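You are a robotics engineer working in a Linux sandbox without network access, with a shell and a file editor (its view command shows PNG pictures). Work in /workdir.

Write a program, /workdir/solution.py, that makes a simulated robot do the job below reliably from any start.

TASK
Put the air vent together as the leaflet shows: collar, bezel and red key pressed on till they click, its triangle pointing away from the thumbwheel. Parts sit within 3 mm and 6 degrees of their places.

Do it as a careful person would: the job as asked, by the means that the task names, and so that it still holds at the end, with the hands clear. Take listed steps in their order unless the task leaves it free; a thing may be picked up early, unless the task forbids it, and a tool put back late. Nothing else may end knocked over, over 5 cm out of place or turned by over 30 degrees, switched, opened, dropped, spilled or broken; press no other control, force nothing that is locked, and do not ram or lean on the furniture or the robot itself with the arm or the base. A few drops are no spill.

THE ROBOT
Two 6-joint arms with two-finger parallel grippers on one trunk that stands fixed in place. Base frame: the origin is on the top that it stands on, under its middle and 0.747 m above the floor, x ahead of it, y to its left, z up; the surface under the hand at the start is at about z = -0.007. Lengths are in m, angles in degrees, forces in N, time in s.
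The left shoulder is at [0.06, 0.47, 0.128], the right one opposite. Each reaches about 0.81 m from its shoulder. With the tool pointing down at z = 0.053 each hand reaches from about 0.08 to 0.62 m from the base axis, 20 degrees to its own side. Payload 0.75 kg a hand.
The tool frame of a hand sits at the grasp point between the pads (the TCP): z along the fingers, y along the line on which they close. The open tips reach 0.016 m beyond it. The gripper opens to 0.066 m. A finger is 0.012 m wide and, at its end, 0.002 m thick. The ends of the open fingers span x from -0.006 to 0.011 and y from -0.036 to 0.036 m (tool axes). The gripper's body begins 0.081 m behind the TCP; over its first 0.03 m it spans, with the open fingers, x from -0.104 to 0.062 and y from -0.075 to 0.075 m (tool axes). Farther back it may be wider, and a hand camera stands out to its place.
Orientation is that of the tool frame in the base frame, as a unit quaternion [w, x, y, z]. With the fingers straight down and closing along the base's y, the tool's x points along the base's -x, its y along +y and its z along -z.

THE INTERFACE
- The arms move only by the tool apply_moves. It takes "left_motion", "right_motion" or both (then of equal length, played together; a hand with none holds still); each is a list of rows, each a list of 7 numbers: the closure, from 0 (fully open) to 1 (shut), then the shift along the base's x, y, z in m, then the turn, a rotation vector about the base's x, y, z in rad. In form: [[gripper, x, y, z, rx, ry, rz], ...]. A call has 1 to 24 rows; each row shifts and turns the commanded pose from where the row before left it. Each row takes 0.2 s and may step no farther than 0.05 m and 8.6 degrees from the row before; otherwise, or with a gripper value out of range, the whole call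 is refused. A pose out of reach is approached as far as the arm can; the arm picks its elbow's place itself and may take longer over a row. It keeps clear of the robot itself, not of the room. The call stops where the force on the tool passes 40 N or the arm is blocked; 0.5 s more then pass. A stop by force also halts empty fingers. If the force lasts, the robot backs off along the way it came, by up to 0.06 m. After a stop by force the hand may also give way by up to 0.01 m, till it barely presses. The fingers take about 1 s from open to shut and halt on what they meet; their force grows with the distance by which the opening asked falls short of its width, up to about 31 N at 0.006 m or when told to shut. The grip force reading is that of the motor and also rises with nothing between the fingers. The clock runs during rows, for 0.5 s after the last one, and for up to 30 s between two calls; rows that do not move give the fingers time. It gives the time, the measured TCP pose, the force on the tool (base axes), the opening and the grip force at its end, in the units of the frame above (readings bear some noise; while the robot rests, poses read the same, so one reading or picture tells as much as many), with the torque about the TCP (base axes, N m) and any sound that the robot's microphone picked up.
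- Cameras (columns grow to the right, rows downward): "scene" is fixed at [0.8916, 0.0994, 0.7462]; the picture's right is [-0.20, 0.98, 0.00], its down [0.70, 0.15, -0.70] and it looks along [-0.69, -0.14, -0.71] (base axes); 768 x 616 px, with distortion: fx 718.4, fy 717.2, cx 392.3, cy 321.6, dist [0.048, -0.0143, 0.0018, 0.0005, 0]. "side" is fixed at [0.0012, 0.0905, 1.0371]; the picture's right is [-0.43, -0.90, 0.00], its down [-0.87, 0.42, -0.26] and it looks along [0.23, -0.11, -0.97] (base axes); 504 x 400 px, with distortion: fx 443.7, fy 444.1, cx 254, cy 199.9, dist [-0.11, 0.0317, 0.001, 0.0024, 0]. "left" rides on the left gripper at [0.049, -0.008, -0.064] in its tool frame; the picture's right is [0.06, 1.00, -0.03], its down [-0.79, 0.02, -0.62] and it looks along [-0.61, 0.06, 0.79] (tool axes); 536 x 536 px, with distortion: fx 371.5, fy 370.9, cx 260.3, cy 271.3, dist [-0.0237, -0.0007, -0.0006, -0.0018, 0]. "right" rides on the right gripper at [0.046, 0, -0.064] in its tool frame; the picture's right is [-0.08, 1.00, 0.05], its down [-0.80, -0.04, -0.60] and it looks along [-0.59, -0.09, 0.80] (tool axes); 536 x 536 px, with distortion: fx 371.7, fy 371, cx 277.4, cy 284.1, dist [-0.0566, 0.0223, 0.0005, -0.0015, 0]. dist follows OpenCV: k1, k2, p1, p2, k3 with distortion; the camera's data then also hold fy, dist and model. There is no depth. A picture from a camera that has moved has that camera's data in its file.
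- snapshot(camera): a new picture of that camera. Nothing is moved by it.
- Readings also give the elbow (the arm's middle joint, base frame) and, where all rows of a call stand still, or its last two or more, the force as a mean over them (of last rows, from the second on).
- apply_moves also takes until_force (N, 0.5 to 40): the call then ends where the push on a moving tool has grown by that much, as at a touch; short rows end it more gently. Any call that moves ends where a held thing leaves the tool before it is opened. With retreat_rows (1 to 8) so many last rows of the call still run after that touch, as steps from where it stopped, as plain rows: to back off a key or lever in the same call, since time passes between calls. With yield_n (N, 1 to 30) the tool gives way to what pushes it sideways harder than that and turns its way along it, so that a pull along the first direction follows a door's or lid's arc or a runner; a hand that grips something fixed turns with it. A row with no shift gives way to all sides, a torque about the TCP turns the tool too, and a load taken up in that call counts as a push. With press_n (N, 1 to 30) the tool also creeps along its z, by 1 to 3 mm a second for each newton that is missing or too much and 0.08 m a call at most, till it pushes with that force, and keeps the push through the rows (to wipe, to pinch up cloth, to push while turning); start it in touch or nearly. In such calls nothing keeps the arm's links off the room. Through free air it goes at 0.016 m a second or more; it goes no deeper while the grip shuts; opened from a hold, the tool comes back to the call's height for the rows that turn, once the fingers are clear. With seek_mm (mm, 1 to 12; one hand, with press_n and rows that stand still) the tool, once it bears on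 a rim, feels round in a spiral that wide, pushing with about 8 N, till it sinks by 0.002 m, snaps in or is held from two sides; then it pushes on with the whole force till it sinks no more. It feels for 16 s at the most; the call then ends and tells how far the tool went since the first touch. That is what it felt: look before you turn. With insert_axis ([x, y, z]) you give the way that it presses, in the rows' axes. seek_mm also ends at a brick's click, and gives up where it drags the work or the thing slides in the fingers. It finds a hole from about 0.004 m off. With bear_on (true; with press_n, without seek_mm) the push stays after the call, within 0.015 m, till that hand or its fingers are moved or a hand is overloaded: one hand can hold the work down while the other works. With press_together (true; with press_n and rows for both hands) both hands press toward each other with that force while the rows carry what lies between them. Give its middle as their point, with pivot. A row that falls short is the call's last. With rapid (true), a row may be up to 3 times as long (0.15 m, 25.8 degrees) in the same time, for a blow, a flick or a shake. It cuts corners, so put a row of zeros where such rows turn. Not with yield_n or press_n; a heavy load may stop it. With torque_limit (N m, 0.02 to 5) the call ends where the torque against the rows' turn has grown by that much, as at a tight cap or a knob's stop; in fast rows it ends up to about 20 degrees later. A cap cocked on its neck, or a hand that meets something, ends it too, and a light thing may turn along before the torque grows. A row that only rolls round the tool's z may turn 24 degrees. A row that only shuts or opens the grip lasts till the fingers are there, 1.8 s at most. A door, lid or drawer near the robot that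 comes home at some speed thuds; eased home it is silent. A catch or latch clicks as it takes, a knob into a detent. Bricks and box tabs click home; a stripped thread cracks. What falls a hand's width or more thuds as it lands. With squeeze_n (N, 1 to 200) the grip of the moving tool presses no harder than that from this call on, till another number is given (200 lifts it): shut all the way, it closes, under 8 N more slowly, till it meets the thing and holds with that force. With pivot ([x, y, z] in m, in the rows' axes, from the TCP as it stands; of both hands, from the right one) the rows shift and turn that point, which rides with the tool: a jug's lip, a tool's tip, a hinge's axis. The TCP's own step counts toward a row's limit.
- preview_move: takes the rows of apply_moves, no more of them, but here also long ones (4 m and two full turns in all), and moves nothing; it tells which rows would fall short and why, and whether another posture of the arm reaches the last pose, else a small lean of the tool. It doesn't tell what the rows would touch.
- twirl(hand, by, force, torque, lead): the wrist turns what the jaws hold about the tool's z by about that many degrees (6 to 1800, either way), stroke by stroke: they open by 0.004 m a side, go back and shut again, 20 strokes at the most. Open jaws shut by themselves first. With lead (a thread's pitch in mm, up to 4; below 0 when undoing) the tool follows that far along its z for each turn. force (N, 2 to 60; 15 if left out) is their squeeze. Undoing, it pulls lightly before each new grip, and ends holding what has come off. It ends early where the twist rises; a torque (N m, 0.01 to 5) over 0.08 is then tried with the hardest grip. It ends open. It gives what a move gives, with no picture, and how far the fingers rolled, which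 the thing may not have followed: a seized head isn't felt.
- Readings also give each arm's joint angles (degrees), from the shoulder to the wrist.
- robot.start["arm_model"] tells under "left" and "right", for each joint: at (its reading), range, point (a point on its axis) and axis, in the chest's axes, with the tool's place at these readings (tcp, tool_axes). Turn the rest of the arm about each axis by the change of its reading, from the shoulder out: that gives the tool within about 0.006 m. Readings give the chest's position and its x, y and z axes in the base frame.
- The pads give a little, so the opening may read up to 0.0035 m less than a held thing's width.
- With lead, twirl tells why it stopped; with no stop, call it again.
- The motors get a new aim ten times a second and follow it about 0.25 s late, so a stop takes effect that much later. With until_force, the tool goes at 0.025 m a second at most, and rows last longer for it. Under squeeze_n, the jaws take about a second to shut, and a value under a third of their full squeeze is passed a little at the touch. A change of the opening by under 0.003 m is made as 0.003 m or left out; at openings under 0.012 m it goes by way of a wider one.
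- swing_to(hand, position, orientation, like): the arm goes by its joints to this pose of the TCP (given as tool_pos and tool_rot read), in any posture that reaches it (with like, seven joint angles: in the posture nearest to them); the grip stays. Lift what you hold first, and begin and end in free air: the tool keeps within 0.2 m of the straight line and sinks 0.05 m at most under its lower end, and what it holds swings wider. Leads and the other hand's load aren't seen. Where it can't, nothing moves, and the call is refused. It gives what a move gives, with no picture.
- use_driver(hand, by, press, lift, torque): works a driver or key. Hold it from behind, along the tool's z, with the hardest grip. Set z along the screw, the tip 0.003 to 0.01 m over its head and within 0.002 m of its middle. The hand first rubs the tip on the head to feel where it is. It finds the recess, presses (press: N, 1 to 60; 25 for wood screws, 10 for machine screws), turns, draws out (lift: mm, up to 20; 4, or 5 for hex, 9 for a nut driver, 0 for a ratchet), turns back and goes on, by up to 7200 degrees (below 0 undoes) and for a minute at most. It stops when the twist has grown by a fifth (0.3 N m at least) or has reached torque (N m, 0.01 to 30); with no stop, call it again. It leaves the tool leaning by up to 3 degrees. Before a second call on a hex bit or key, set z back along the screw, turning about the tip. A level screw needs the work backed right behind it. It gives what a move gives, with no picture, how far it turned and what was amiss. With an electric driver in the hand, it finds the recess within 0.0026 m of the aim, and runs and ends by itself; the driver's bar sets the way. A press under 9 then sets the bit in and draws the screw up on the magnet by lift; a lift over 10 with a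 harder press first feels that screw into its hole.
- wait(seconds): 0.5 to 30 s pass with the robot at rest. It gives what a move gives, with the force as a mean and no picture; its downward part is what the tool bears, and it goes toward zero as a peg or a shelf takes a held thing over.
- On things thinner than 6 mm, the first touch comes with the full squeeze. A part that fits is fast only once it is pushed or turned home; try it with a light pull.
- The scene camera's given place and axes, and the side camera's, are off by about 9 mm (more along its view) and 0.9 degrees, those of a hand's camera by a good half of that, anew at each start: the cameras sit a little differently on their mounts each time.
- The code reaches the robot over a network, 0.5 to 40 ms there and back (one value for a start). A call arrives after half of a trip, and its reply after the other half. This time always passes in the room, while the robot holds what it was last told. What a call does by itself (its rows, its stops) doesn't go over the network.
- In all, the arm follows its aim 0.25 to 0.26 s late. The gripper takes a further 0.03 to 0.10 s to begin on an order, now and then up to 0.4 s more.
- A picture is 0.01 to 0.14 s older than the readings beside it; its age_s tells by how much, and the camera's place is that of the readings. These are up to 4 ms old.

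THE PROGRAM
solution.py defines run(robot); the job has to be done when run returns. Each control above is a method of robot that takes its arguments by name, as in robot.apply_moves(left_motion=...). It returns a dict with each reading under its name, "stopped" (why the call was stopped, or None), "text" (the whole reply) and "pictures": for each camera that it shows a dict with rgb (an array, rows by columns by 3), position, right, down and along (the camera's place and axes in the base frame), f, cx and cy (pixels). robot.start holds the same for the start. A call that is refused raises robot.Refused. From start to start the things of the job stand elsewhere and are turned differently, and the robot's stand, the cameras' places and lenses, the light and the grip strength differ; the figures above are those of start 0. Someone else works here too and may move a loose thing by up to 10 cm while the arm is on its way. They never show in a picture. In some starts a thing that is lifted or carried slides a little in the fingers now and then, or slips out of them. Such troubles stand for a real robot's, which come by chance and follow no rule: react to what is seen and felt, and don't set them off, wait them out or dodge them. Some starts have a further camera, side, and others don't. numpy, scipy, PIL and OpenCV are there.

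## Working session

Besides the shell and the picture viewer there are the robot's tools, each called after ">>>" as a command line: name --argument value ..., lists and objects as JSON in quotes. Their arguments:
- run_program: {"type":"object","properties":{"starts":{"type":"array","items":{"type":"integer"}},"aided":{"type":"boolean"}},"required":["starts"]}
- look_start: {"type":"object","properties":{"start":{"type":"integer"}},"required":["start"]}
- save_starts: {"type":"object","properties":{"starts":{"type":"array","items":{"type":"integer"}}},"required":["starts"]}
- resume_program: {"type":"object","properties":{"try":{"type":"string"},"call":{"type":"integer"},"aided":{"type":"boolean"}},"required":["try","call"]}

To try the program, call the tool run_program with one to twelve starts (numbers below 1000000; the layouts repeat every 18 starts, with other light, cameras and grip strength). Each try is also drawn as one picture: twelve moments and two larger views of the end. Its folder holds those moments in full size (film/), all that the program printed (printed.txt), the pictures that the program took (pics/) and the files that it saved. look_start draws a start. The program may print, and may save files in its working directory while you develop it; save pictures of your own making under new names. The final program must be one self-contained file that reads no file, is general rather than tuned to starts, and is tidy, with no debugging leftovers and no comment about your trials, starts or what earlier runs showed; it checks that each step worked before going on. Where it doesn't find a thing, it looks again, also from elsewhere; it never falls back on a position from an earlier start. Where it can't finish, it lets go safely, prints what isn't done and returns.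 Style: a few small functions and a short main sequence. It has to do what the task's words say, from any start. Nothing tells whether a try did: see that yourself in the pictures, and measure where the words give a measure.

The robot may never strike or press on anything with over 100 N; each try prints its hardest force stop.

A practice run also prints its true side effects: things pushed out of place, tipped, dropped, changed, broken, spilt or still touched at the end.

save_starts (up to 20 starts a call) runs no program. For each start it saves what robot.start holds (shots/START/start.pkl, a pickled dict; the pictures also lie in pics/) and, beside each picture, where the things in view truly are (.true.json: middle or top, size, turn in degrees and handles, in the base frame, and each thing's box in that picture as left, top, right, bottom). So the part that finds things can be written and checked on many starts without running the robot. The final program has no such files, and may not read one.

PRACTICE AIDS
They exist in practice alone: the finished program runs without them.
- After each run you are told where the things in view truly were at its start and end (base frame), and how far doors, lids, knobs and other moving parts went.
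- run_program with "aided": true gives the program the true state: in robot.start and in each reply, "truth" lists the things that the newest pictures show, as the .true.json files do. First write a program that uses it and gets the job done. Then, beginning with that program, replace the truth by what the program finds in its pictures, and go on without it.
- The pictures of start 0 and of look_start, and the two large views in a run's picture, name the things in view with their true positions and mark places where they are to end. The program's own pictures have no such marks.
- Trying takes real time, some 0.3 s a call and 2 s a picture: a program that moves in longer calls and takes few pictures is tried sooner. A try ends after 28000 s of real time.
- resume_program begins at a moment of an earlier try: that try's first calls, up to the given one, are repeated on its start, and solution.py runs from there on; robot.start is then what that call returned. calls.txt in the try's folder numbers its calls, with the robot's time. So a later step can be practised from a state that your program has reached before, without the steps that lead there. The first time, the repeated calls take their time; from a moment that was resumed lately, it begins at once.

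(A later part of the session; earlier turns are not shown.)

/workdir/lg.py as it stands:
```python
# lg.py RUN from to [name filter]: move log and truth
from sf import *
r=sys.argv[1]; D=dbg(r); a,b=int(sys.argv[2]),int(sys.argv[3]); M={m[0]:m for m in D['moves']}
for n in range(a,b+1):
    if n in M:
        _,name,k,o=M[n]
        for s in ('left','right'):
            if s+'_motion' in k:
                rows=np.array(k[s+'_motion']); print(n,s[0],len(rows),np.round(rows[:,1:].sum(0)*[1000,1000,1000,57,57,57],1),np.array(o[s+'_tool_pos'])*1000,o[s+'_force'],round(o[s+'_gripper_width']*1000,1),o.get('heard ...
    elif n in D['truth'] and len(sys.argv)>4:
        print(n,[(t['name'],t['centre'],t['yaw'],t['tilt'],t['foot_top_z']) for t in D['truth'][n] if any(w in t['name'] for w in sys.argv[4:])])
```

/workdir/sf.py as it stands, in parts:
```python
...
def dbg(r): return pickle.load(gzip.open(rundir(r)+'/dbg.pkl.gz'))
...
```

>>> run_program --starts '[18,37,58,79,99,120,139,159]' --aided true

```text
start 18: the program ran to its end; ended at 612 s after 585 calls; force stops 0; side effects: none; picture: runs/012_start18/film.png
truly, at the start (base frame, m): short vane middle [0.292, 0.276, 0.014], turned 177.0 degrees; short vane middle [0.29, 0.244, 0.014], turned 177.0 degrees; short vane middle [0.288, 0.212, 0.014], turned 177.0 degrees; short vane middle [0.286, 0.18, 0.014], turned 177.0 degrees; short vane middle [0.284, 0.147, 0.014], turned 177.0 degrees; long slat middle [0.204, -0.237, 0.014], turned 77.0 degrees; tabbed slat middle [0.234, -0.244, 0.017], turned -103.0 degrees; long slat middle [0.175, -0.23, 0.014], turned 77.0 degrees; long slat middle [0.263, -0.251, 0.014], turned -103.0 degrees; thumbwheel middle [0.161, -0.095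, 0.01], turned -39.0 degrees; vent collar middle [0.435, 0.183, 0.011], turned -102.0 degrees; vent bezel middle [0.432, -0.256, 0.002], turned -95.0 degrees; hazard key middle [0.49, -0.087, -0.001], turned 54.0 degrees; vane stand middle [0.288, 0.212, 0.007], turned -3.0 degrees; vent housing middle [0.297, -0.002, 0.019], turned -90.0 degrees; slat stand middle [0.219, -0.24, 0.007], turned -103.0 degrees
truly, at the end (base frame, m): short vane middle [0.296, 0.042, 0.03], turned 0.0 degrees; short vane middle [0.296, 0.015, 0.03], turned 0.0 degrees; short vane middle [0.289, 0.213, 0.014], turned 177.0 degrees; short vane middle [0.287, 0.181, 0.014], turned 177.0 degrees; short vane middle [0.285, 0.149, 0.014], turned 177.0 degrees; long slat middle [0.204, -0.237, 0.014], turned 77.0 degrees; tabbed slat middle [0.287, 0.015, 0.065], turned -90.0 degrees; long slat middle [0.175, -0.23, 0.014], turned 77.0 degrees; long slat middle [0.268, 0.015, 0.062], turned -90.0 degrees; thumbwheel middle [0.282, -0.075, 0.065], turned 90.0 degrees; vent collar middle [0.296, -0.001, 0.05], turned -90.0 degrees; vent bezel middle [0.296, -0.002, 0.074], turned -91.0 degrees; hazard key middle [0.317, -0.076, 0.085], turned -90.0 degrees; slat stand middle [0.219, -0.24, 0.007], turned -103.0 degrees; vane stand middle [0.289, 0.213, 0.007], turned -3.0 degrees; vent housing middle [0.296, -0.001, 0.019], turned -90.0 degrees
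stock 247 55 1.006
vane 103 [ 1.3  0.2  1.2  0.3  0.6 -0.1] 5.2
vane 165 [ 1.  -0.9  1.4  0.2  0.6  0.2] -0.8
collar 228 [-0.4 -1.1  1.9  0.2 -0.2  0. ] 7.7
  press collar 4:2.3/2 8:2.4/5 12:1.8/11 16:1.7/18 20:1.7/18 24:1.3/20snap [ 0.1 -1.2]
tabbed slat 300 [ 1.6 -0.7  0.9  0.1  0.6 -0. ] 1.8
slat 353 [ 1.3 -0.6  1.4  0.1 -0.1 -0.1] -4.2
thumbwheel 409 [ 0.7 -0.6  1.6  0.2 -0.4 -0.3] 2.5
bezel 468 [-0.9 -1.1  3.3 -0.   0.2 -0.2] 6.3
  press bezel 4:3.6/5 8:3.5/8 12:2.9/11 16:2.9/13 20:2.9/20 24:2.8/27 28:2.9/28 32:2.7/35 [-0.5 -1.2]
key 558 [-0.3  0.1  0.9 -0.1 -0.1  0.4] 8.5
  press key 4:3.1/8 8:3.1/7 12:2.7/12 16:2.7/13 20:2.6/20 24:2.6/23pop [0.3 0.2]
795

start 37: the program ran to its end; ended at 418 s after 342 calls; force stops 0; side effects: none; picture: runs/012_start37/film.png
truly, at the start (base frame, m): short vane middle [0.035, 0.251, 0.013], turned 170.0 degrees; short vane middle [0.029, 0.219, 0.013], turned 170.0 degrees; short vane middle [0.024, 0.187, 0.013], turned 170.0 degrees; short vane middle [0.018, 0.155, 0.013], turned 170.0 degrees; short vane middle [0.013, 0.123, 0.013], turned 170.0 degrees; long slat middle [0.27, -0.266, 0.013], turned 129.0 degrees; tabbed slat middle [0.222, -0.304, 0.016], turned 129.0 degrees; long slat middle [0.198, -0.323, 0.013], turned 129.0 degrees; long slat middle [0.246, -0.285, 0.013], turned 129.0 degrees; thumbwheel middle [0.06, -0.072, 0.008], turned -3.0 degrees; vent collar middle [0.194, 0.245, 0.009], turned -73.0 degrees; vent bezel middle [0.449, -0.265, 0.0], turned -178.0 degrees; hazard key middle [0.275, 0.025, -0.003], turned -82.0 degrees; wheel stand middle [0.313, -0.073, 0.005], turned -96.0 degrees; leaflet middle [0.478, 0.089, 0.123], turned -76.0 degrees; vent housing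 middle [0.156, -0.005, 0.017], turned -76.0 degrees
truly, at the end (base frame, m): short vane middle [0.146, 0.037, 0.029], turned 14.0 degrees; short vane middle [0.153, 0.012, 0.029], turned 14.0 degrees; short vane middle [0.024, 0.187, 0.013], turned 170.0 degrees; short vane middle [0.018, 0.155, 0.013], turned 170.0 degrees; short vane middle [0.013, 0.123, 0.013], turned 170.0 degrees; long slat middle [0.126, 0.004, 0.062], turned 104.0 degrees; tabbed slat middle [0.143, 0.008, 0.065], turned 104.0 degrees; long slat middle [0.198, -0.323, 0.013], turned 129.0 degrees; long slat middle [0.246, -0.285, 0.013], turned 129.0 degrees; thumbwheel middle [-0.024, -0.106, 0.008], turned 107.0 degrees; vent collar middle [0.156, -0.006, 0.05], turned -76.0 degrees; vent bezel middle [0.449, -0.265, 0.0], turned -178.0 degrees; hazard key middle [0.275, 0.025, -0.003], turned -82.0 degrees; vent housing middle [0.156, -0.005, 0.017], turned -76.0 degrees; wheel stand middle [0.313, -0.073, 0.005], turned -96.0 degrees; vane stand middle [0.024, 0.188, 0.005], turned -10.0 degrees
stock 269 51 1.021
vane 102 [ 1.1  0.7  0.5  0.7 -0.5 -0.4] -1.7
vane 161 [ 1.1 -0.   1.2  0.4  0.6 -0.3] -0.5
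collar 218 [-0.6 -1.   1.7 -0.3 -0.6 -0.1] 6.9
  press collar 4:1.9/8 8:1.9/12 12:1.8/14 16:1.8/19 20:1.9/21 24:1.9/26 28:1.8/24 32:1.7/27 [-0.4 -2.8]
tabbed slat 289 [ 2.5 -0.5  1.7 -0.3 -0.1  0.1] 5.3
slat 332 [ 2.4 -0.2  2.3 -0.1  0.9 -0. ] 5.2
TROUBLE 342 the thumbwheel is not where it was
573

start 58: the program ran to its end; ended at 795 s after 801 calls; force stops 0; side effects: none; picture: runs/012_start58/film.png
truly, at the start (base frame, m): short vane middle [0.185, -0.369, 0.01], turned 21.0 degrees; short vane middle [0.174, -0.341, 0.01], turned 21.0 degrees; short vane middle [0.163, -0.313, 0.01], turned -158.0 degrees; short vane middle [0.152, -0.285, 0.01], turned 21.0 degrees; short vane middle [0.142, -0.257, 0.01], turned -160.0 degrees; long slat middle [0.132, 0.228, 0.01], turned -87.0 degrees; tabbed slat middle [0.104, 0.227, 0.013], turned 93.0 degrees; long slat middle [0.16, 0.23, 0.01], turned -87.0 degrees; long slat middle [0.076, 0.225, 0.01], turned 93.0 degrees; thumbwheel middle [0.298, -0.016, 0.006], turned -46.0 degrees; vent collar middle [0.334, 0.241, 0.007], turned -102.0 degrees; vent bezel middle [0.372, -0.292, -0.001], turned 0.0 degrees; hazard key middle [0.06, -0.148, -0.004], turned 133.0 degrees; detailing brush middle [0.532, 0.399, 0.0], turned -94.0 degrees; cleaner bottle middle [0.507, -0.52, 0.083], turned -64.0 degrees; vane stand middle [0.163, -0.313, 0.003], turned -159.0 degrees
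truly, at the end (base frame, m): short vane middle [0.208, -0.002, 0.025], turned 0.0 degrees; short vane middle [0.208, -0.026, 0.025], turned 0.0 degrees; short vane middle [0.163, -0.311, 0.01], turned -158.0 degrees; short vane middle [0.153, -0.284, 0.01], turned 21.0 degrees; short vane middle [0.142, -0.256, 0.01], turned -159.0 degrees; long slat middle [0.132, 0.228, 0.01], turned -86.0 degrees; tabbed slat middle [0.2, -0.026, 0.057], turned 90.0 degrees; long slat middle [0.183, -0.026, 0.054], turned -90.0 degrees; long slat middle [0.076, 0.224, 0.01], turned 94.0 degrees; thumbwheel middle [0.195, -0.11, 0.057], turned 91.0 degrees; vent collar middle [0.208, -0.042, 0.044], turned -90.0 degrees; vent bezel middle [0.212, -0.037, 0.069], turned -88.0 degrees; hazard key middle [0.235, -0.09, 0.081], turned -79.0 degrees; vane stand middle [0.164, -0.312, 0.003], turned -159.0 degrees; slat stand middle [0.118, 0.227, 0.003], turned 94.0 degrees; cleaner bottle middle [0.507, -0.52, 0.083], turned -64.0 degrees
stock 274 56 0.936
vane 104 [ 1.6  0.4  1.2  0.2 -1.1 -0.1] 0.5
vane 156 [ 1.4  0.6  3.2  0.5 -1.5  0.4] 7.7
collar 219 [ 0.7 -0.9  2.4 -0.6 -0.4 -0. ] 5.2
  press collar 4:3.4/2 8:2.7/5 12:2.2/10 16:2.2/14 20:2.1/20 24:2.1/24 28:1.3/23snap [-0.3 -1.2]
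tabbed slat 298 [ 0.9  1.   2.4 -0.1 -1.9 -0. ] 13.0
slat 356 [ 1.2  0.7  2.7  0.1 -1.9 -0.1] 10.6
thumbwheel 405 [ 0.9 -0.9  0.6  0.1 -0.1  0. ] -0.1
bezel 462 [-0.9 -1.1  3.4 -0.5  0.1  0. ] 0.2
bezel 503 [-1.1 -1.1  3.5 -0.4  0.1  0. ] -1.0
bezel 547 [-0.9 -1.1  3.4 -0.4  0.1  0. ] 0.1
  press bezel 4:4.9/10 8:4.9/14 12:4.8/18 16:4.8/22 20:4.8/22 24:4.7/27 28:4.6/35 [0.3 0.6]
key 654 [-1.7  0.3  8.1 -0.9  0.5  0.2] 14.6
key 701 [-1.8  1.1  6.9 -4.6  1.   0.1] 18.0
key 755 [-7.   0.2 11.3  0.2  1.8  0.1] 19.0
  press key 4:11.4/9 8:11.4/12 12:11.3/13 16:11.2/16 20:11.0/22 24:11.0/25 28:10.6/31 32:10.4/38 [0.6 4. ]
1093

start 79: the program ran to its end; ended at 348 s after 267 calls; force stops 0; side effects: av slat2 is still touched; picture: runs/012_start79/film.png
truly, at the start (base frame, m): short vane middle [0.252, -0.205, 0.015], turned -167.0 degrees; short vane middle [0.259, -0.235, 0.015], turned -167.0 degrees; short vane middle [0.266, -0.266, 0.015], turned -167.0 degrees; short vane middle [0.273, -0.297, 0.015], turned -167.0 degrees; short vane middle [0.281, -0.327, 0.015], turned -167.0 degrees; long slat middle [0.08, 0.291, 0.015], turned 152.0 degrees; tabbed slat middle [0.052, 0.239, 0.018], turned 152.0 degrees; long slat middle [0.038, 0.213, 0.015], turned 152.0 degrees; long slat middle [0.066, 0.265, 0.015], turned 152.0 degrees; thumbwheel middle [0.153, 0.07, 0.01], turned -124.0 degrees; vent collar middle [0.339, 0.235, 0.011], turned -66.0 degrees; vent bezel middle [0.552, -0.217, 0.003], turned 4.0 degrees; hazard key middle [0.091, 0.025, 0.0], turned -72.0 degrees; wheel stand middle [0.417, 0.033, 0.007], turned -55.0 degrees; vent housing middle [0.241, 0.033, 0.019], turned -79.0 degrees; vane stand middle [0.266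, -0.266, 0.007], turned 13.0 degrees
truly, at the end (base frame, m): short vane middle [0.252, -0.205, 0.015], turned -167.0 degrees; short vane middle [0.259, -0.236, 0.015], turned -167.0 degrees; short vane middle [0.267, -0.266, 0.015], turned -167.0 degrees; short vane middle [0.238, 0.05, 0.031], turned 11.0 degrees; short vane middle [0.233, 0.075, 0.031], turned 11.0 degrees; long slat middle [0.08, 0.291, 0.015], turned 152.0 degrees; tabbed slat middle [0.052, 0.239, 0.018], turned 152.0 degrees; long slat middle [0.038, 0.213, 0.015], turned 152.0 degrees; long slat middle [0.066, 0.265, 0.015], turned 152.0 degrees; thumbwheel middle [0.153, 0.07, 0.01], turned -124.0 degrees; vent collar middle [0.24, 0.033, 0.051], turned -79.0 degrees; vent bezel middle [0.552, -0.217, 0.003], turned 4.0 degrees; hazard key middle [0.091, 0.025, 0.0], turned -72.0 degrees; slat stand middle [0.059, 0.252, 0.007], turned -28.0 degrees; vane stand middle [0.267, -0.266, 0.007], turned 13.0 degrees; vent housing middle [0.241, 0.033, 0.019], turned -79.0 degrees
stock 271 55 0.983
vane 100 [ 1.5  0.6  1.1 -0.6 -0.  -0.2] 2.1
vane 166 [ 0.9  1.  -0.4  0.2 -0.5  0. ] 7.0
collar 228 [-0.6 -1.   2.   0.5 -0.2 -0. ] 1.8
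  press collar 4:1.4/2 8:1.5/7 12:1.3/12 16:1.2/12 20:1.1/18 24:1.0/24 28:1.0/27 32:1.0/33 [-0.6 -0.1]
TROUBLE 267 the fingers did not close on the tabbed slat
487

start 99: the program ran to its end; ended at 629 s after 588 calls; force stops 0; side effects: none; picture: runs/012_start99/film.png
truly, at the start (base frame, m): short vane middle [0.076, 0.285, 0.017], turned -171.0 degrees; short vane middle [0.081, 0.253, 0.017], turned -171.0 degrees; short vane middle [0.085, 0.222, 0.017], turned -171.0 degrees; short vane middle [0.09, 0.19, 0.017], turned -171.0 degrees; short vane middle [0.095, 0.158, 0.017], turned -171.0 degrees; long slat middle [0.078, -0.262, 0.017], turned 100.0 degrees; tabbed slat middle [0.107, -0.257, 0.02], turned 100.0 degrees; long slat middle [0.167, -0.246, 0.017], turned 100.0 degrees; long slat middle [0.137, -0.251, 0.017], turned 100.0 degrees; thumbwheel middle [0.324, 0.013, 0.012], turned 154.0 degrees; vent collar middle [0.232, 0.225, 0.013], turned -78.0 degrees; vent bezel middle [0.346, -0.27, 0.005], turned -97.0 degrees; hazard key middle [0.318, 0.129, 0.002], turned 151.0 degrees; vent housing middle [0.195, -0.024, 0.022], turned -82.0 degrees; wheel stand middle [0.391, -0.09, 0.011], turned -113.0 degrees; leaflet middle [0.521, 0.025, 0.128], turned -82.0 degrees
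truly, at the end (base frame, m): short vane middle [0.076, 0.285, 0.017], turned -171.0 degrees; short vane middle [0.081, 0.253, 0.017], turned -171.0 degrees; short vane middle [0.086, 0.221, 0.017], turned -171.0 degrees; short vane middle [0.193, -0.007, 0.033], turned -171.0 degrees; short vane middle [0.189, 0.019, 0.033], turned -171.0 degrees; long slat middle [0.078, -0.262, 0.017], turned 101.0 degrees; tabbed slat middle [0.184, -0.008, 0.067], turned 99.0 degrees; long slat middle [0.166, -0.011, 0.064], turned 99.0 degrees; long slat middle [0.137, -0.251, 0.017], turned 101.0 degrees; thumbwheel middle [0.193, -0.097, 0.067], turned -81.0 degrees; vent collar middle [0.195, -0.023, 0.053], turned -81.0 degrees; vent bezel middle [0.195, -0.023, 0.075], turned -81.0 degrees; hazard key middle [0.228, -0.092, 0.086], turned -81.0 degrees; slat stand middle [0.122, -0.254, 0.009], turned -79.0 degrees; detailing brush middle [0.453, 0.428, 0.007], turned -58.0 degrees; vane stand middle [0.086, 0.221, 0.009], turned 9.0 degrees
stock 275 53 1.002
vane 101 [ 1.  -0.2  0.5  0.2 -0.1  0.3] 0.6
vane 155 [ 1.3  1.   0.2  0.2 -0.5  0.3] -3.0
collar 219 [-0.7 -1.1  3.1  0.4 -0.7 -0. ] 1.8
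  press collar 4:2.2/1 8:2.1/4 12:1.8/10 16:1.7/12 20:1.6/19 24:1.6/23 28:0.5/28snap [-0.4  0.4]
tabbed slat 296 [ 2.  -0.3  1.6 -0.2  0.4 -0.1] -1.2
slat 344 [ 1.4 -0.2  2.   0.   0.2 -0.1] 4.8
thumbwheel 403 [ 0.3  1.6  0.5 -0.4 -0.1 -0.1] 0.4
bezel 462 [-0.5 -0.1  2.7  0.1 -0.1 -0. ] 3.9
  press bezel 4:2.5/8 8:2.4/8 12:2.4/15 16:2.3/17 20:2.3/21 24:2.3/22 28:2.2/27 32:1.8/32snap [-0.4 -0.5]
key 553 [-0.4 -0.3  2.4 -1.3  0.2  0.1] 9.3
  press key 4:2.0/1 8:2.0/5 12:1.9/13 16:1.8/13 20:1.8/17 24:1.7/22 28:1.7/29 32:1.7/32 [-0.9 -0.2]
819

start 120: the program ran to its end; ended at 487 s after 461 calls; force stops 0; side effects: none; picture: runs/012_start120/film.png
truly, at the start (base frame, m): short vane middle [0.224, 0.294, 0.011], turned -164.0 degrees; short vane middle [0.232, 0.265, 0.011], turned -164.0 degrees; short vane middle [0.24, 0.237, 0.011], turned -164.0 degrees; short vane middle [0.248, 0.208, 0.011], turned -164.0 degrees; short vane middle [0.256, 0.18, 0.011], turned -164.0 degrees; long slat middle [0.247, -0.247, 0.011], turned 123.0 degrees; tabbed slat middle [0.2, -0.277, 0.014], turned 123.0 degrees; long slat middle [0.177, -0.293, 0.011], turned 123.0 degrees; long slat middle [0.224, -0.262, 0.011], turned 123.0 degrees; thumbwheel middle [0.372, 0.082, 0.007], turned 132.0 degrees; vent collar middle [0.396, 0.252, 0.008], turned 113.0 degrees; vent bezel middle [0.415, -0.375, 0.0], turned 170.0 degrees; hazard key middle [0.119, 0.286, -0.003], turned -16.0 degrees; vent housing middle [0.275, -0.028, 0.015], turned -83.0 degrees; wheel stand middle [0.422, -0.12, 0.004], turned -31.0 degrees; leaflet middle [0.57, -0.058, 0.123], turned -76.0 degrees
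truly, at the end (base frame, m): short vane middle [0.223, 0.295, 0.011], turned -164.0 degrees; short vane middle [0.231, 0.267, 0.011], turned -164.0 degrees; short vane middle [0.239, 0.238, 0.011], turned -164.0 degrees; short vane middle [0.274, -0.012, 0.026], turned -173.0 degrees; short vane middle [0.271, 0.012, 0.026], turned -173.0 degrees; long slat middle [0.246, -0.016, 0.061], turned 92.0 degrees; tabbed slat middle [0.266, -0.014, 0.057], turned 98.0 degrees; long slat middle [0.176, -0.293, 0.011], turned 123.0 degrees; long slat middle [0.223, -0.263, 0.011], turned 123.0 degrees; thumbwheel middle [0.372, 0.082, 0.007], turned 132.0 degrees; vent collar middle [0.276, -0.028, 0.044], turned -83.0 degrees; vent bezel middle [0.415, -0.375, 0.0], turned 170.0 degrees; hazard key middle [0.119, 0.286, -0.003], turned -16.0 degrees; vent housing middle [0.276, -0.028, 0.015], turned -83.0 degrees; wheel stand middle [0.422, -0.12, 0.004], turned -31.0 degrees; vane stand middle [0.239, 0.238, 0.004], turned 16.0 degrees
stock 263 55 0.924
vane 104 [ 1.5  0.1  1.4 -0.1 -0.9  0.3] 5.3
vane 163 [ 1.7 -0.9  1.2 -0.  -1.7  0.1] 2.4
collar 234 [-0.7 -0.9  2.1  0.1 -0.  -0.1] 4.8
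  press collar 4:2.2/4 8:2.2/5 12:1.4/10 16:1.3/16 20:1.3/17 24:1.2/21 28:1.2/25 32:0.9/34snap [-0.5 -0.3]
tabbed slat 315 [ 1.1 -0.8  0.9  0.   0.9  0.1] -4.4
slat 374 [ 1.1  1.   5.3  0.5 -3.5  0. ] 8.0
slat 413 [ 1.   0.5  4.3  0.4 -3.4 -0.5] 12.0
slat 451 [ 1.   0.8  4.1  0.7 -3.6 -0.2] 11.2
TROUBLE 461 no grasp thumbwheel
646

start 139: the program ran to its end; ended at 515 s after 438 calls; force stops 0; side effects: none; picture: runs/012_start139/film.png
truly, at the start (base frame, m): short vane middle [0.151, 0.236, 0.015], turned 127.0 degrees; short vane middle [0.124, 0.216, 0.015], turned 127.0 degrees; short vane middle [0.097, 0.195, 0.015], turned 127.0 degrees; short vane middle [0.07, 0.175, 0.015], turned 127.0 degrees; short vane middle [0.043, 0.154, 0.015], turned 127.0 degrees; long slat middle [0.187, -0.254, 0.015], turned 96.0 degrees; tabbed slat middle [0.25, -0.248, 0.018], turned 96.0 degrees; long slat middle [0.155, -0.257, 0.015], turned 96.0 degrees; long slat middle [0.218, -0.251, 0.015], turned 96.0 degrees; thumbwheel middle [0.384, 0.111, 0.01], turned 175.0 degrees; vent collar middle [0.386, 0.261, 0.011], turned -12.0 degrees; vent bezel middle [0.49, -0.348, 0.002], turned 158.0 degrees; hazard key middle [0.326, 0.033, -0.001], turned 179.0 degrees; wheel stand middle [0.368, -0.09, 0.01], turned 96.0 degrees; vent housing middle [0.228, -0.004, 0.019], turned -88.0 degrees; leaflet middle [0.554, -0.029, 0.124], turned -84.0 degrees
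truly, at the end (base frame, m): short vane middle [0.225, 0.041, 0.032], turned 2.0 degrees; short vane middle [0.226, 0.014, 0.032], turned 2.0 degrees; short vane middle [0.097, 0.195, 0.015], turned 127.0 degrees; short vane middle [0.07, 0.175, 0.015], turned 127.0 degrees; short vane middle [0.043, 0.154, 0.015], turned 127.0 degrees; long slat middle [0.187, -0.254, 0.015], turned 96.0 degrees; tabbed slat middle [0.217, 0.013, 0.069], turned 92.0 degrees; long slat middle [0.155, -0.257, 0.015], turned 96.0 degrees; long slat middle [0.198, 0.013, 0.066], turned 92.0 degrees; thumbwheel middle [0.215, -0.082, 0.069], turned -87.0 degrees; vent collar middle [0.227, -0.004, 0.053], turned -88.0 degrees; vent bezel middle [0.228, -0.004, 0.079], turned -88.0 degrees; hazard key middle [0.326, 0.033, -0.001], turned 179.0 degrees; vent housing middle [0.227, -0.004, 0.019], turned -88.0 degrees; wheel stand middle [0.368, -0.09, 0.01], turned 96.0 degrees; vane stand middle [0.097, 0.195, 0.007], turned -53.0 degrees
stock 271 55 1.057
vane 95 [ 1.3 -0.2  1.5 -0.4  0.4 -0. ] 4.5
vane 148 [ 1.8 -0.6  0.9 -0.3  0.1 -0.1] -0.3
collar 208 [-0.2 -1.1  2.4  0.4 -0.8  0. ] 0.7
  press collar 4:2.2/3 8:1.8/5 12:1.3/11 16:1.3/16 20:1.2/19 24:1.0/24 28:1.0/32 32:1.0/29 [-0.1 -0.2]
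tabbed slat 281 [ 1.7 -0.4  1.3  0.2 -1.3 -0. ] 3.3
slat 339 [ 1.9 -1.1  2.3 -0.4  1.2  0.1] -1.7
thumbwheel 395 [ 0.  -0.3  1.   0.2 -0.3  0.1] -0.9
TROUBLE 438 the right arm stopped: stopped in row 1 (right hand): the held thing left the tool; the commanded pose is now the measured one
666

start 159: the program ran to its end; ended at 815 s after 876 calls; force stops 0; side effects: none; picture: runs/012_start159/film.png
truly, at the start (base frame, m): short vane middle [0.047, 0.269, 0.017], turned -168.0 degrees; short vane middle [0.054, 0.237, 0.017], turned -168.0 degrees; short vane middle [0.061, 0.204, 0.017], turned -168.0 degrees; short vane middle [0.068, 0.172, 0.017], turned -168.0 degrees; short vane middle [0.075, 0.139, 0.017], turned -168.0 degrees; long slat middle [0.201, -0.32, 0.017], turned 102.0 degrees; tabbed slat middle [0.231, -0.314, 0.02], turned 102.0 degrees; long slat middle [0.17, -0.326, 0.017], turned 102.0 degrees; long slat middle [0.262, -0.307, 0.017], turned 102.0 degrees; thumbwheel middle [0.378, 0.022, 0.012], turned 114.0 degrees; vent collar middle [0.325, 0.272, 0.013], turned -18.0 degrees; vent bezel middle [0.41, -0.255, 0.004], turned -79.0 degrees; hazard key middle [0.142, -0.212, 0.001], turned -78.0 degrees; wheel stand middle [0.345, -0.056, 0.009], turned -75.0 degrees; leaflet middle [0.539, -0.022, 0.127], turned -79.0 degrees; vent housing middle [0.211, -0.066, 0.021], turned -79.0 degrees
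truly, at the end (base frame, m): short vane middle [0.047, 0.27, 0.017], turned -168.0 degrees; short vane middle [0.054, 0.237, 0.017], turned -168.0 degrees; short vane middle [0.061, 0.204, 0.017], turned -168.0 degrees; short vane middle [0.207, -0.048, 0.033], turned -169.0 degrees; short vane middle [0.201, -0.022, 0.033], turned -169.0 degrees; long slat middle [0.2, -0.32, 0.017], turned 102.0 degrees; tabbed slat middle [0.198, -0.049, 0.069], turned 101.0 degrees; long slat middle [0.17, -0.327, 0.017], turned 102.0 degrees; long slat middle [0.179, -0.053, 0.066], turned 101.0 degrees; thumbwheel middle [0.211, -0.142, 0.069], turned 101.0 degrees; vent collar middle [0.211, -0.065, 0.054], turned -79.0 degrees; vent bezel middle [0.199, -0.066, 0.08], turned -74.0 degrees; hazard key middle [0.247, -0.13, 0.097], turned -74.0 degrees; slat stand middle [0.215, -0.317, 0.009], turned -78.0 degrees; detailing brush middle [0.512, 0.437, 0.005], turned -96.0 degrees; vent housing middle [0.211, -0.065, 0.021], turned -79.0 degrees
stock 262 53 1.037
vane 100 [ 1.3  0.   1.3  0.4 -1.1 -0.4] 5.8
vane 158 [ 1.3 -0.7  2.6 -0.2 -1.3 -0.3] -1.0
collar 222 [-0.2 -1.4  2.5 -0.1 -0.   0. ] -1.8
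  press collar 4:2.1/9 8:2.1/10 12:1.8/11 16:1.6/16 20:1.5/23 24:1.5/22 28:1.4/26 32:1.4/30 [ 0.  -0.8]
tabbed slat 293 [ 2.2  0.5  1.   0.2 -0.5  0. ] 6.6
slat 346 [ 1.   0.5  7.7  0.7 -4.4  0.3] 19.4
slat 381 [ 2.   1.1  7.1  0.1 -4.5  0. ] 13.9
slat 418 [ 1.4 -0.3  2.5  0.1  1.2  0.1] -2.5
thumbwheel 477 [ 0.8  1.1  0.4 -0.6 -0.3 -0.1] 1.9
bezel 547 [0.1 0.4 4.  0.3 1.1 0.1] 1.2
bezel 586 [-0.8 -1.1  4.2  0.2 -0.1  0.3] -1.5
bezel 631 [-1.5 -1.1  3.9  0.9  0.5  0.3] 3.4
  press bezel 4:9.4/10 8:9.4/11 12:9.3/17 16:9.2/17 20:9.2/22 24:9.0/28 28:9.1/29 32:8.9/37 [1.  1.9]
key 733 [-4.2  0.6 12.4 -3.2  1.4  0.5] 19.3
key 781 [-4.3  2.3 12.6 -3.1  1.3  0.3] 19.6
key 831 [-6.2 -0.6 12.3 -0.7  1.8  0.1] 19.1
  press key 4:9.7/8 8:9.6/13 12:9.6/17 16:9.5/18 20:9.4/20 24:9.2/30pop [3.  1.1]
1221
```

```bash
cd /workdir && cat > heard.py <<'E'
from sf import *
for d in sorted(glob.glob(f'runs/{sys.argv[1]}*')):
    D=dbg(os.path.basename(d)); print(d,[(m[0],m[3]['heard']) for m in D['moves'] if 'heard' in m[3]],list(D['states']))
E
python3 heard.py 012; python3 lg.py 012_start159 322 348 'long slat' | sed -E "s/\('long slat', \[0\.[0-9]+, -0\.3[^)]*\),? ?//g" ; python3 sf.py 012_start159 | awk '$2>310 && $2<420'
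```

```text
runs/012_start120 [(260, 'snap')] [55, 72, 111, 134, 170, 186, 241, 263, 280, 322, 340, 461]
runs/012_start139 [] [55, 73, 101, 117, 155, 171, 215, 235, 248, 288, 306, 346, 364, 402, 420]
runs/012_start159 [(657, 'snap'), (867, 'pop')] [53, 69, 107, 122, 165, 179, 233, 252, 268, 300, 315, 425, 446, 483, 502, 642, 673, 687, 842]
runs/012_start18 [(248, 'snap'), (554, 'snap'), (578, 'pop')] [55, 69, 110, 128, 172, 190, 235, 252, 267, 307, 322, 360, 375, 416, 431, 475, 497, 519, 565]
runs/012_start37 [] [51, 67, 109, 126, 168, 182, 228, 251, 265, 296, 310, 339]
runs/012_start58 [(243, 'snap')] [56, 76, 111, 127, 163, 181, 226, 247, 268, 305, 326, 363, 380, 412, 426, 561, 590, 607, 766]
runs/012_start79 [] [55, 68, 107, 125, 173, 189, 235, 256]
runs/012_start99 [(246, 'snap'), (487, 'snap'), (537, 'snap')] [53, 68, 108, 123, 162, 176, 226, 249, 264, 303, 324, 351, 371, 409, 425, 470, 491, 510, 560]
322 r 1 [-0.3  0.9  6.4  0.7 -0.5  0.1] [186.4 -75.8 116.9] [-2.1, -5.3, -5.7] 2.6  
323 r 1 [-0.4  0.6  0.6  0.2  0.2 -0. ] [186.4 -75.  118.1] [-1.3, -6.3, -3.4] 2.6  
324 r 1 [  0.3  -4.5 -15.6  -1.2   0.4  -0. ] [185.9 -77.1 111.5] [-0.4, -1.5, 3.1] 2.6  
325 r 1 [ 1.  -0.8 -5.5  0.  -0.1  0.1] [185.5 -77.4 105.6] [0.0, 1.3, 5.6] 2.6  
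326 r 1 [ 0.5 -0.5 -0.3  1.  -0.  -0. ] [185.6 -76.  102.7] [2.5, 9.1, 7.5] 2.6  
327 r 1 [ 1.5 -1.2 -0.8 -0.2 -0.3 -0.2] [186.  -76.5 102.3] [2.2, 11.1, 6.2] 2.6  
328 r 1 [-0.3  0.5  2.9 -0.2 -0.3  0.5] [186.  -76.8 102.1] [-0.2, 5.7, 1.7] 2.6  
329 r 1 [ 0.5 -0.8 -6.4 -0.7  0.8 -0.3] [186.5 -78.1 102.3] [-1.1, -1.6, 6.4] 2.6  
330 r 1 [ 0.5  1.3 -0.5  0.2 -0.5  0.3] [186.7 -78.  101.4] [-3.6, -6.6, 6.3] 2.6  
331 r 1 [-0.9  2.7 -0.3 -3.3 -0.8 -0.3] [186.7 -75.8  99.6] [-4.4, -7.2, 2.5] 2.6  
332 r 1 [ 0.2  1.1 -3.3 -3.3 -0.7 -0.3] [186.9 -74.   97. ] [-3.1, -8.5, 3.4] 2.6  
333 r 1 [ 0.3 -3.5  0.3  0.3  0.4 -0.3] [186.9 -74.4  96. ] [1.3, 10.3, 9.2] 2.6  
334 r 1 [ 0.3  0.5  2.3 -0.  -0.  -0.1] [186.9 -74.4  96. ] [1.9, 7.6, 5.4] 2.6  
335 r 1 [ 0.  -0.3 -0.  -0.1  0.1 -0.1] [186.7 -74.7  96.1] [-0.8, 1.2, 0.9] 2.6  
336 r 1 [ -1.1  -0.7 -11.5  -0.7   0.2   0.1] [186.6 -74.3  95.6] [-0.5, 3.1, 16.3] 2.6  
337 r 1 [-0.5 -0.2 -3.   0.  -0.4  0.1] [186.7 -74.1  95.6] [-1.1, -0.2, 19.0] 2.6  
338 r 1 [ 0.5  1.2  0.   0.3 -0.2  0. ] [187.  -73.6  95. ] [-1.9, 1.9, 20.5] 2.6  
339 r 1 [ 0.8  0.4 -0.   0.2  0.1 -0.3] [187.  -73.4  95. ] [-1.6, 1.2, 21.2] 2.6  
340 r 1 [ 0.1  0.3  0.   0.  -0.1  0.3] [187.  -73.3  95. ] [-1.7, -5.2, 19.2] 2.6  
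341 r 1 [ 0.2  0.3  0.   0.1 -0.1  0. ] [187.1 -73.2  95. ] [-2.6, -4.9, 19.5] 2.6  
342 r 1 [ 0.1  0.3 -0.   0.1 -0.   0. ] [187.1 -73.1  95. ] [-2.4, -3.2, 18.6] 2.6  
343 r 1 [ 0.1  0.1  0.   0.  -0.1  0. ] [186.9 -73.2  94.8] [-2.0, -4.0, 19.4] 2.6  
344 [('long slat', [0.181, -0.057, 0.074], 102.0, 6, [0.051, 0.096])]
345 [('long slat', [0.181, -0.057, 0.074], 102.0, 6, [0.051, 0.096])]
346 [('long slat', [0.181, -0.057, 0.074], 102.0, 6, [0.051, 0.096])]
347 r 1 [ 1.4  5.  26.6  2.8 -0.9 -0.1] [188.4 -73.8  97.2] [0.7, 1.6, -6.2] 2.6  
348 r 1 [-1.   0.2  5.3 -0.   0.4 -0.2] [189.2 -73.8 102.9] [0.3, 1.5, -7.5] 2.6  
46 320 [319]  0.76 508 [-0.07  0.79  0.83  0.01 -0.11  0.14]
47 320 [320]  0.70 517 [-0.78  0.73  1.32  0.21  0.05  0.12]
48 320 [318, 319, 320] slat 0.82 313 [ 0.04  0.78 -1.98  1.17 -0.89  0.06]
49 346 [345]  0.79 550 [-0.03  1.09 -0.09  0.46 -0.12  0.26]
50 346 [346]  0.73 548 [-0.02  0.13 -0.58  0.18 -0.08  0.15]
51 346 [344, 345, 346] slat 0.89 300 [-0.02 -0.05 -1.12 -5.19 -1.16  0.09]
52 355 [354]  0.76 513 [ 0.45  0.9  -0.1   0.27  0.23 -0.01]
53 355 [355]  0.73 503 [-0.31  0.51  1.05  0.01  0.17 -0.05]
54 355 [353, 354, 355] slat 0.75 297 [-0.07 -0.06 -1.41 -1.24 -0.44  0.06]
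55 381 [380]  0.80 521 [ 0.42  1.48 -0.13  0.27  0.36  0.14]
56 381 [381]  0.76 564 [-0.34  0.52  0.38 -0.01  0.15  0.06]
57 381 [379, 380, 381] slat 0.78 270 [ 0.17 -0.93 -1.78 -5.19 -0.8  -0.  ]
58 390 [389]  0.79 505 [ 0.49  1.17 -0.09  0.13  0.27  0.08]
59 390 [390]  0.71 497 [-0.2   0.09  0.35 -0.01  0.07  0.03]
60 390 [388, 389, 390] slat 0.70 264 [ 0.22 -0.97 -1.42 -1.66 -0.5  -0.02]
61 418 [417]  0.71 578 [-0.01  1.18  0.13  0.59 -0.25  0.41]
62 418 [418]  0.74 566 [ 0.06 -0.5  -0.51  0.24 -0.37  0.22]
63 418 [416, 417, 418] slat 0.86 277 [ 0.09  0.46  1.09  1.28  0.12 -0.1 ]
```

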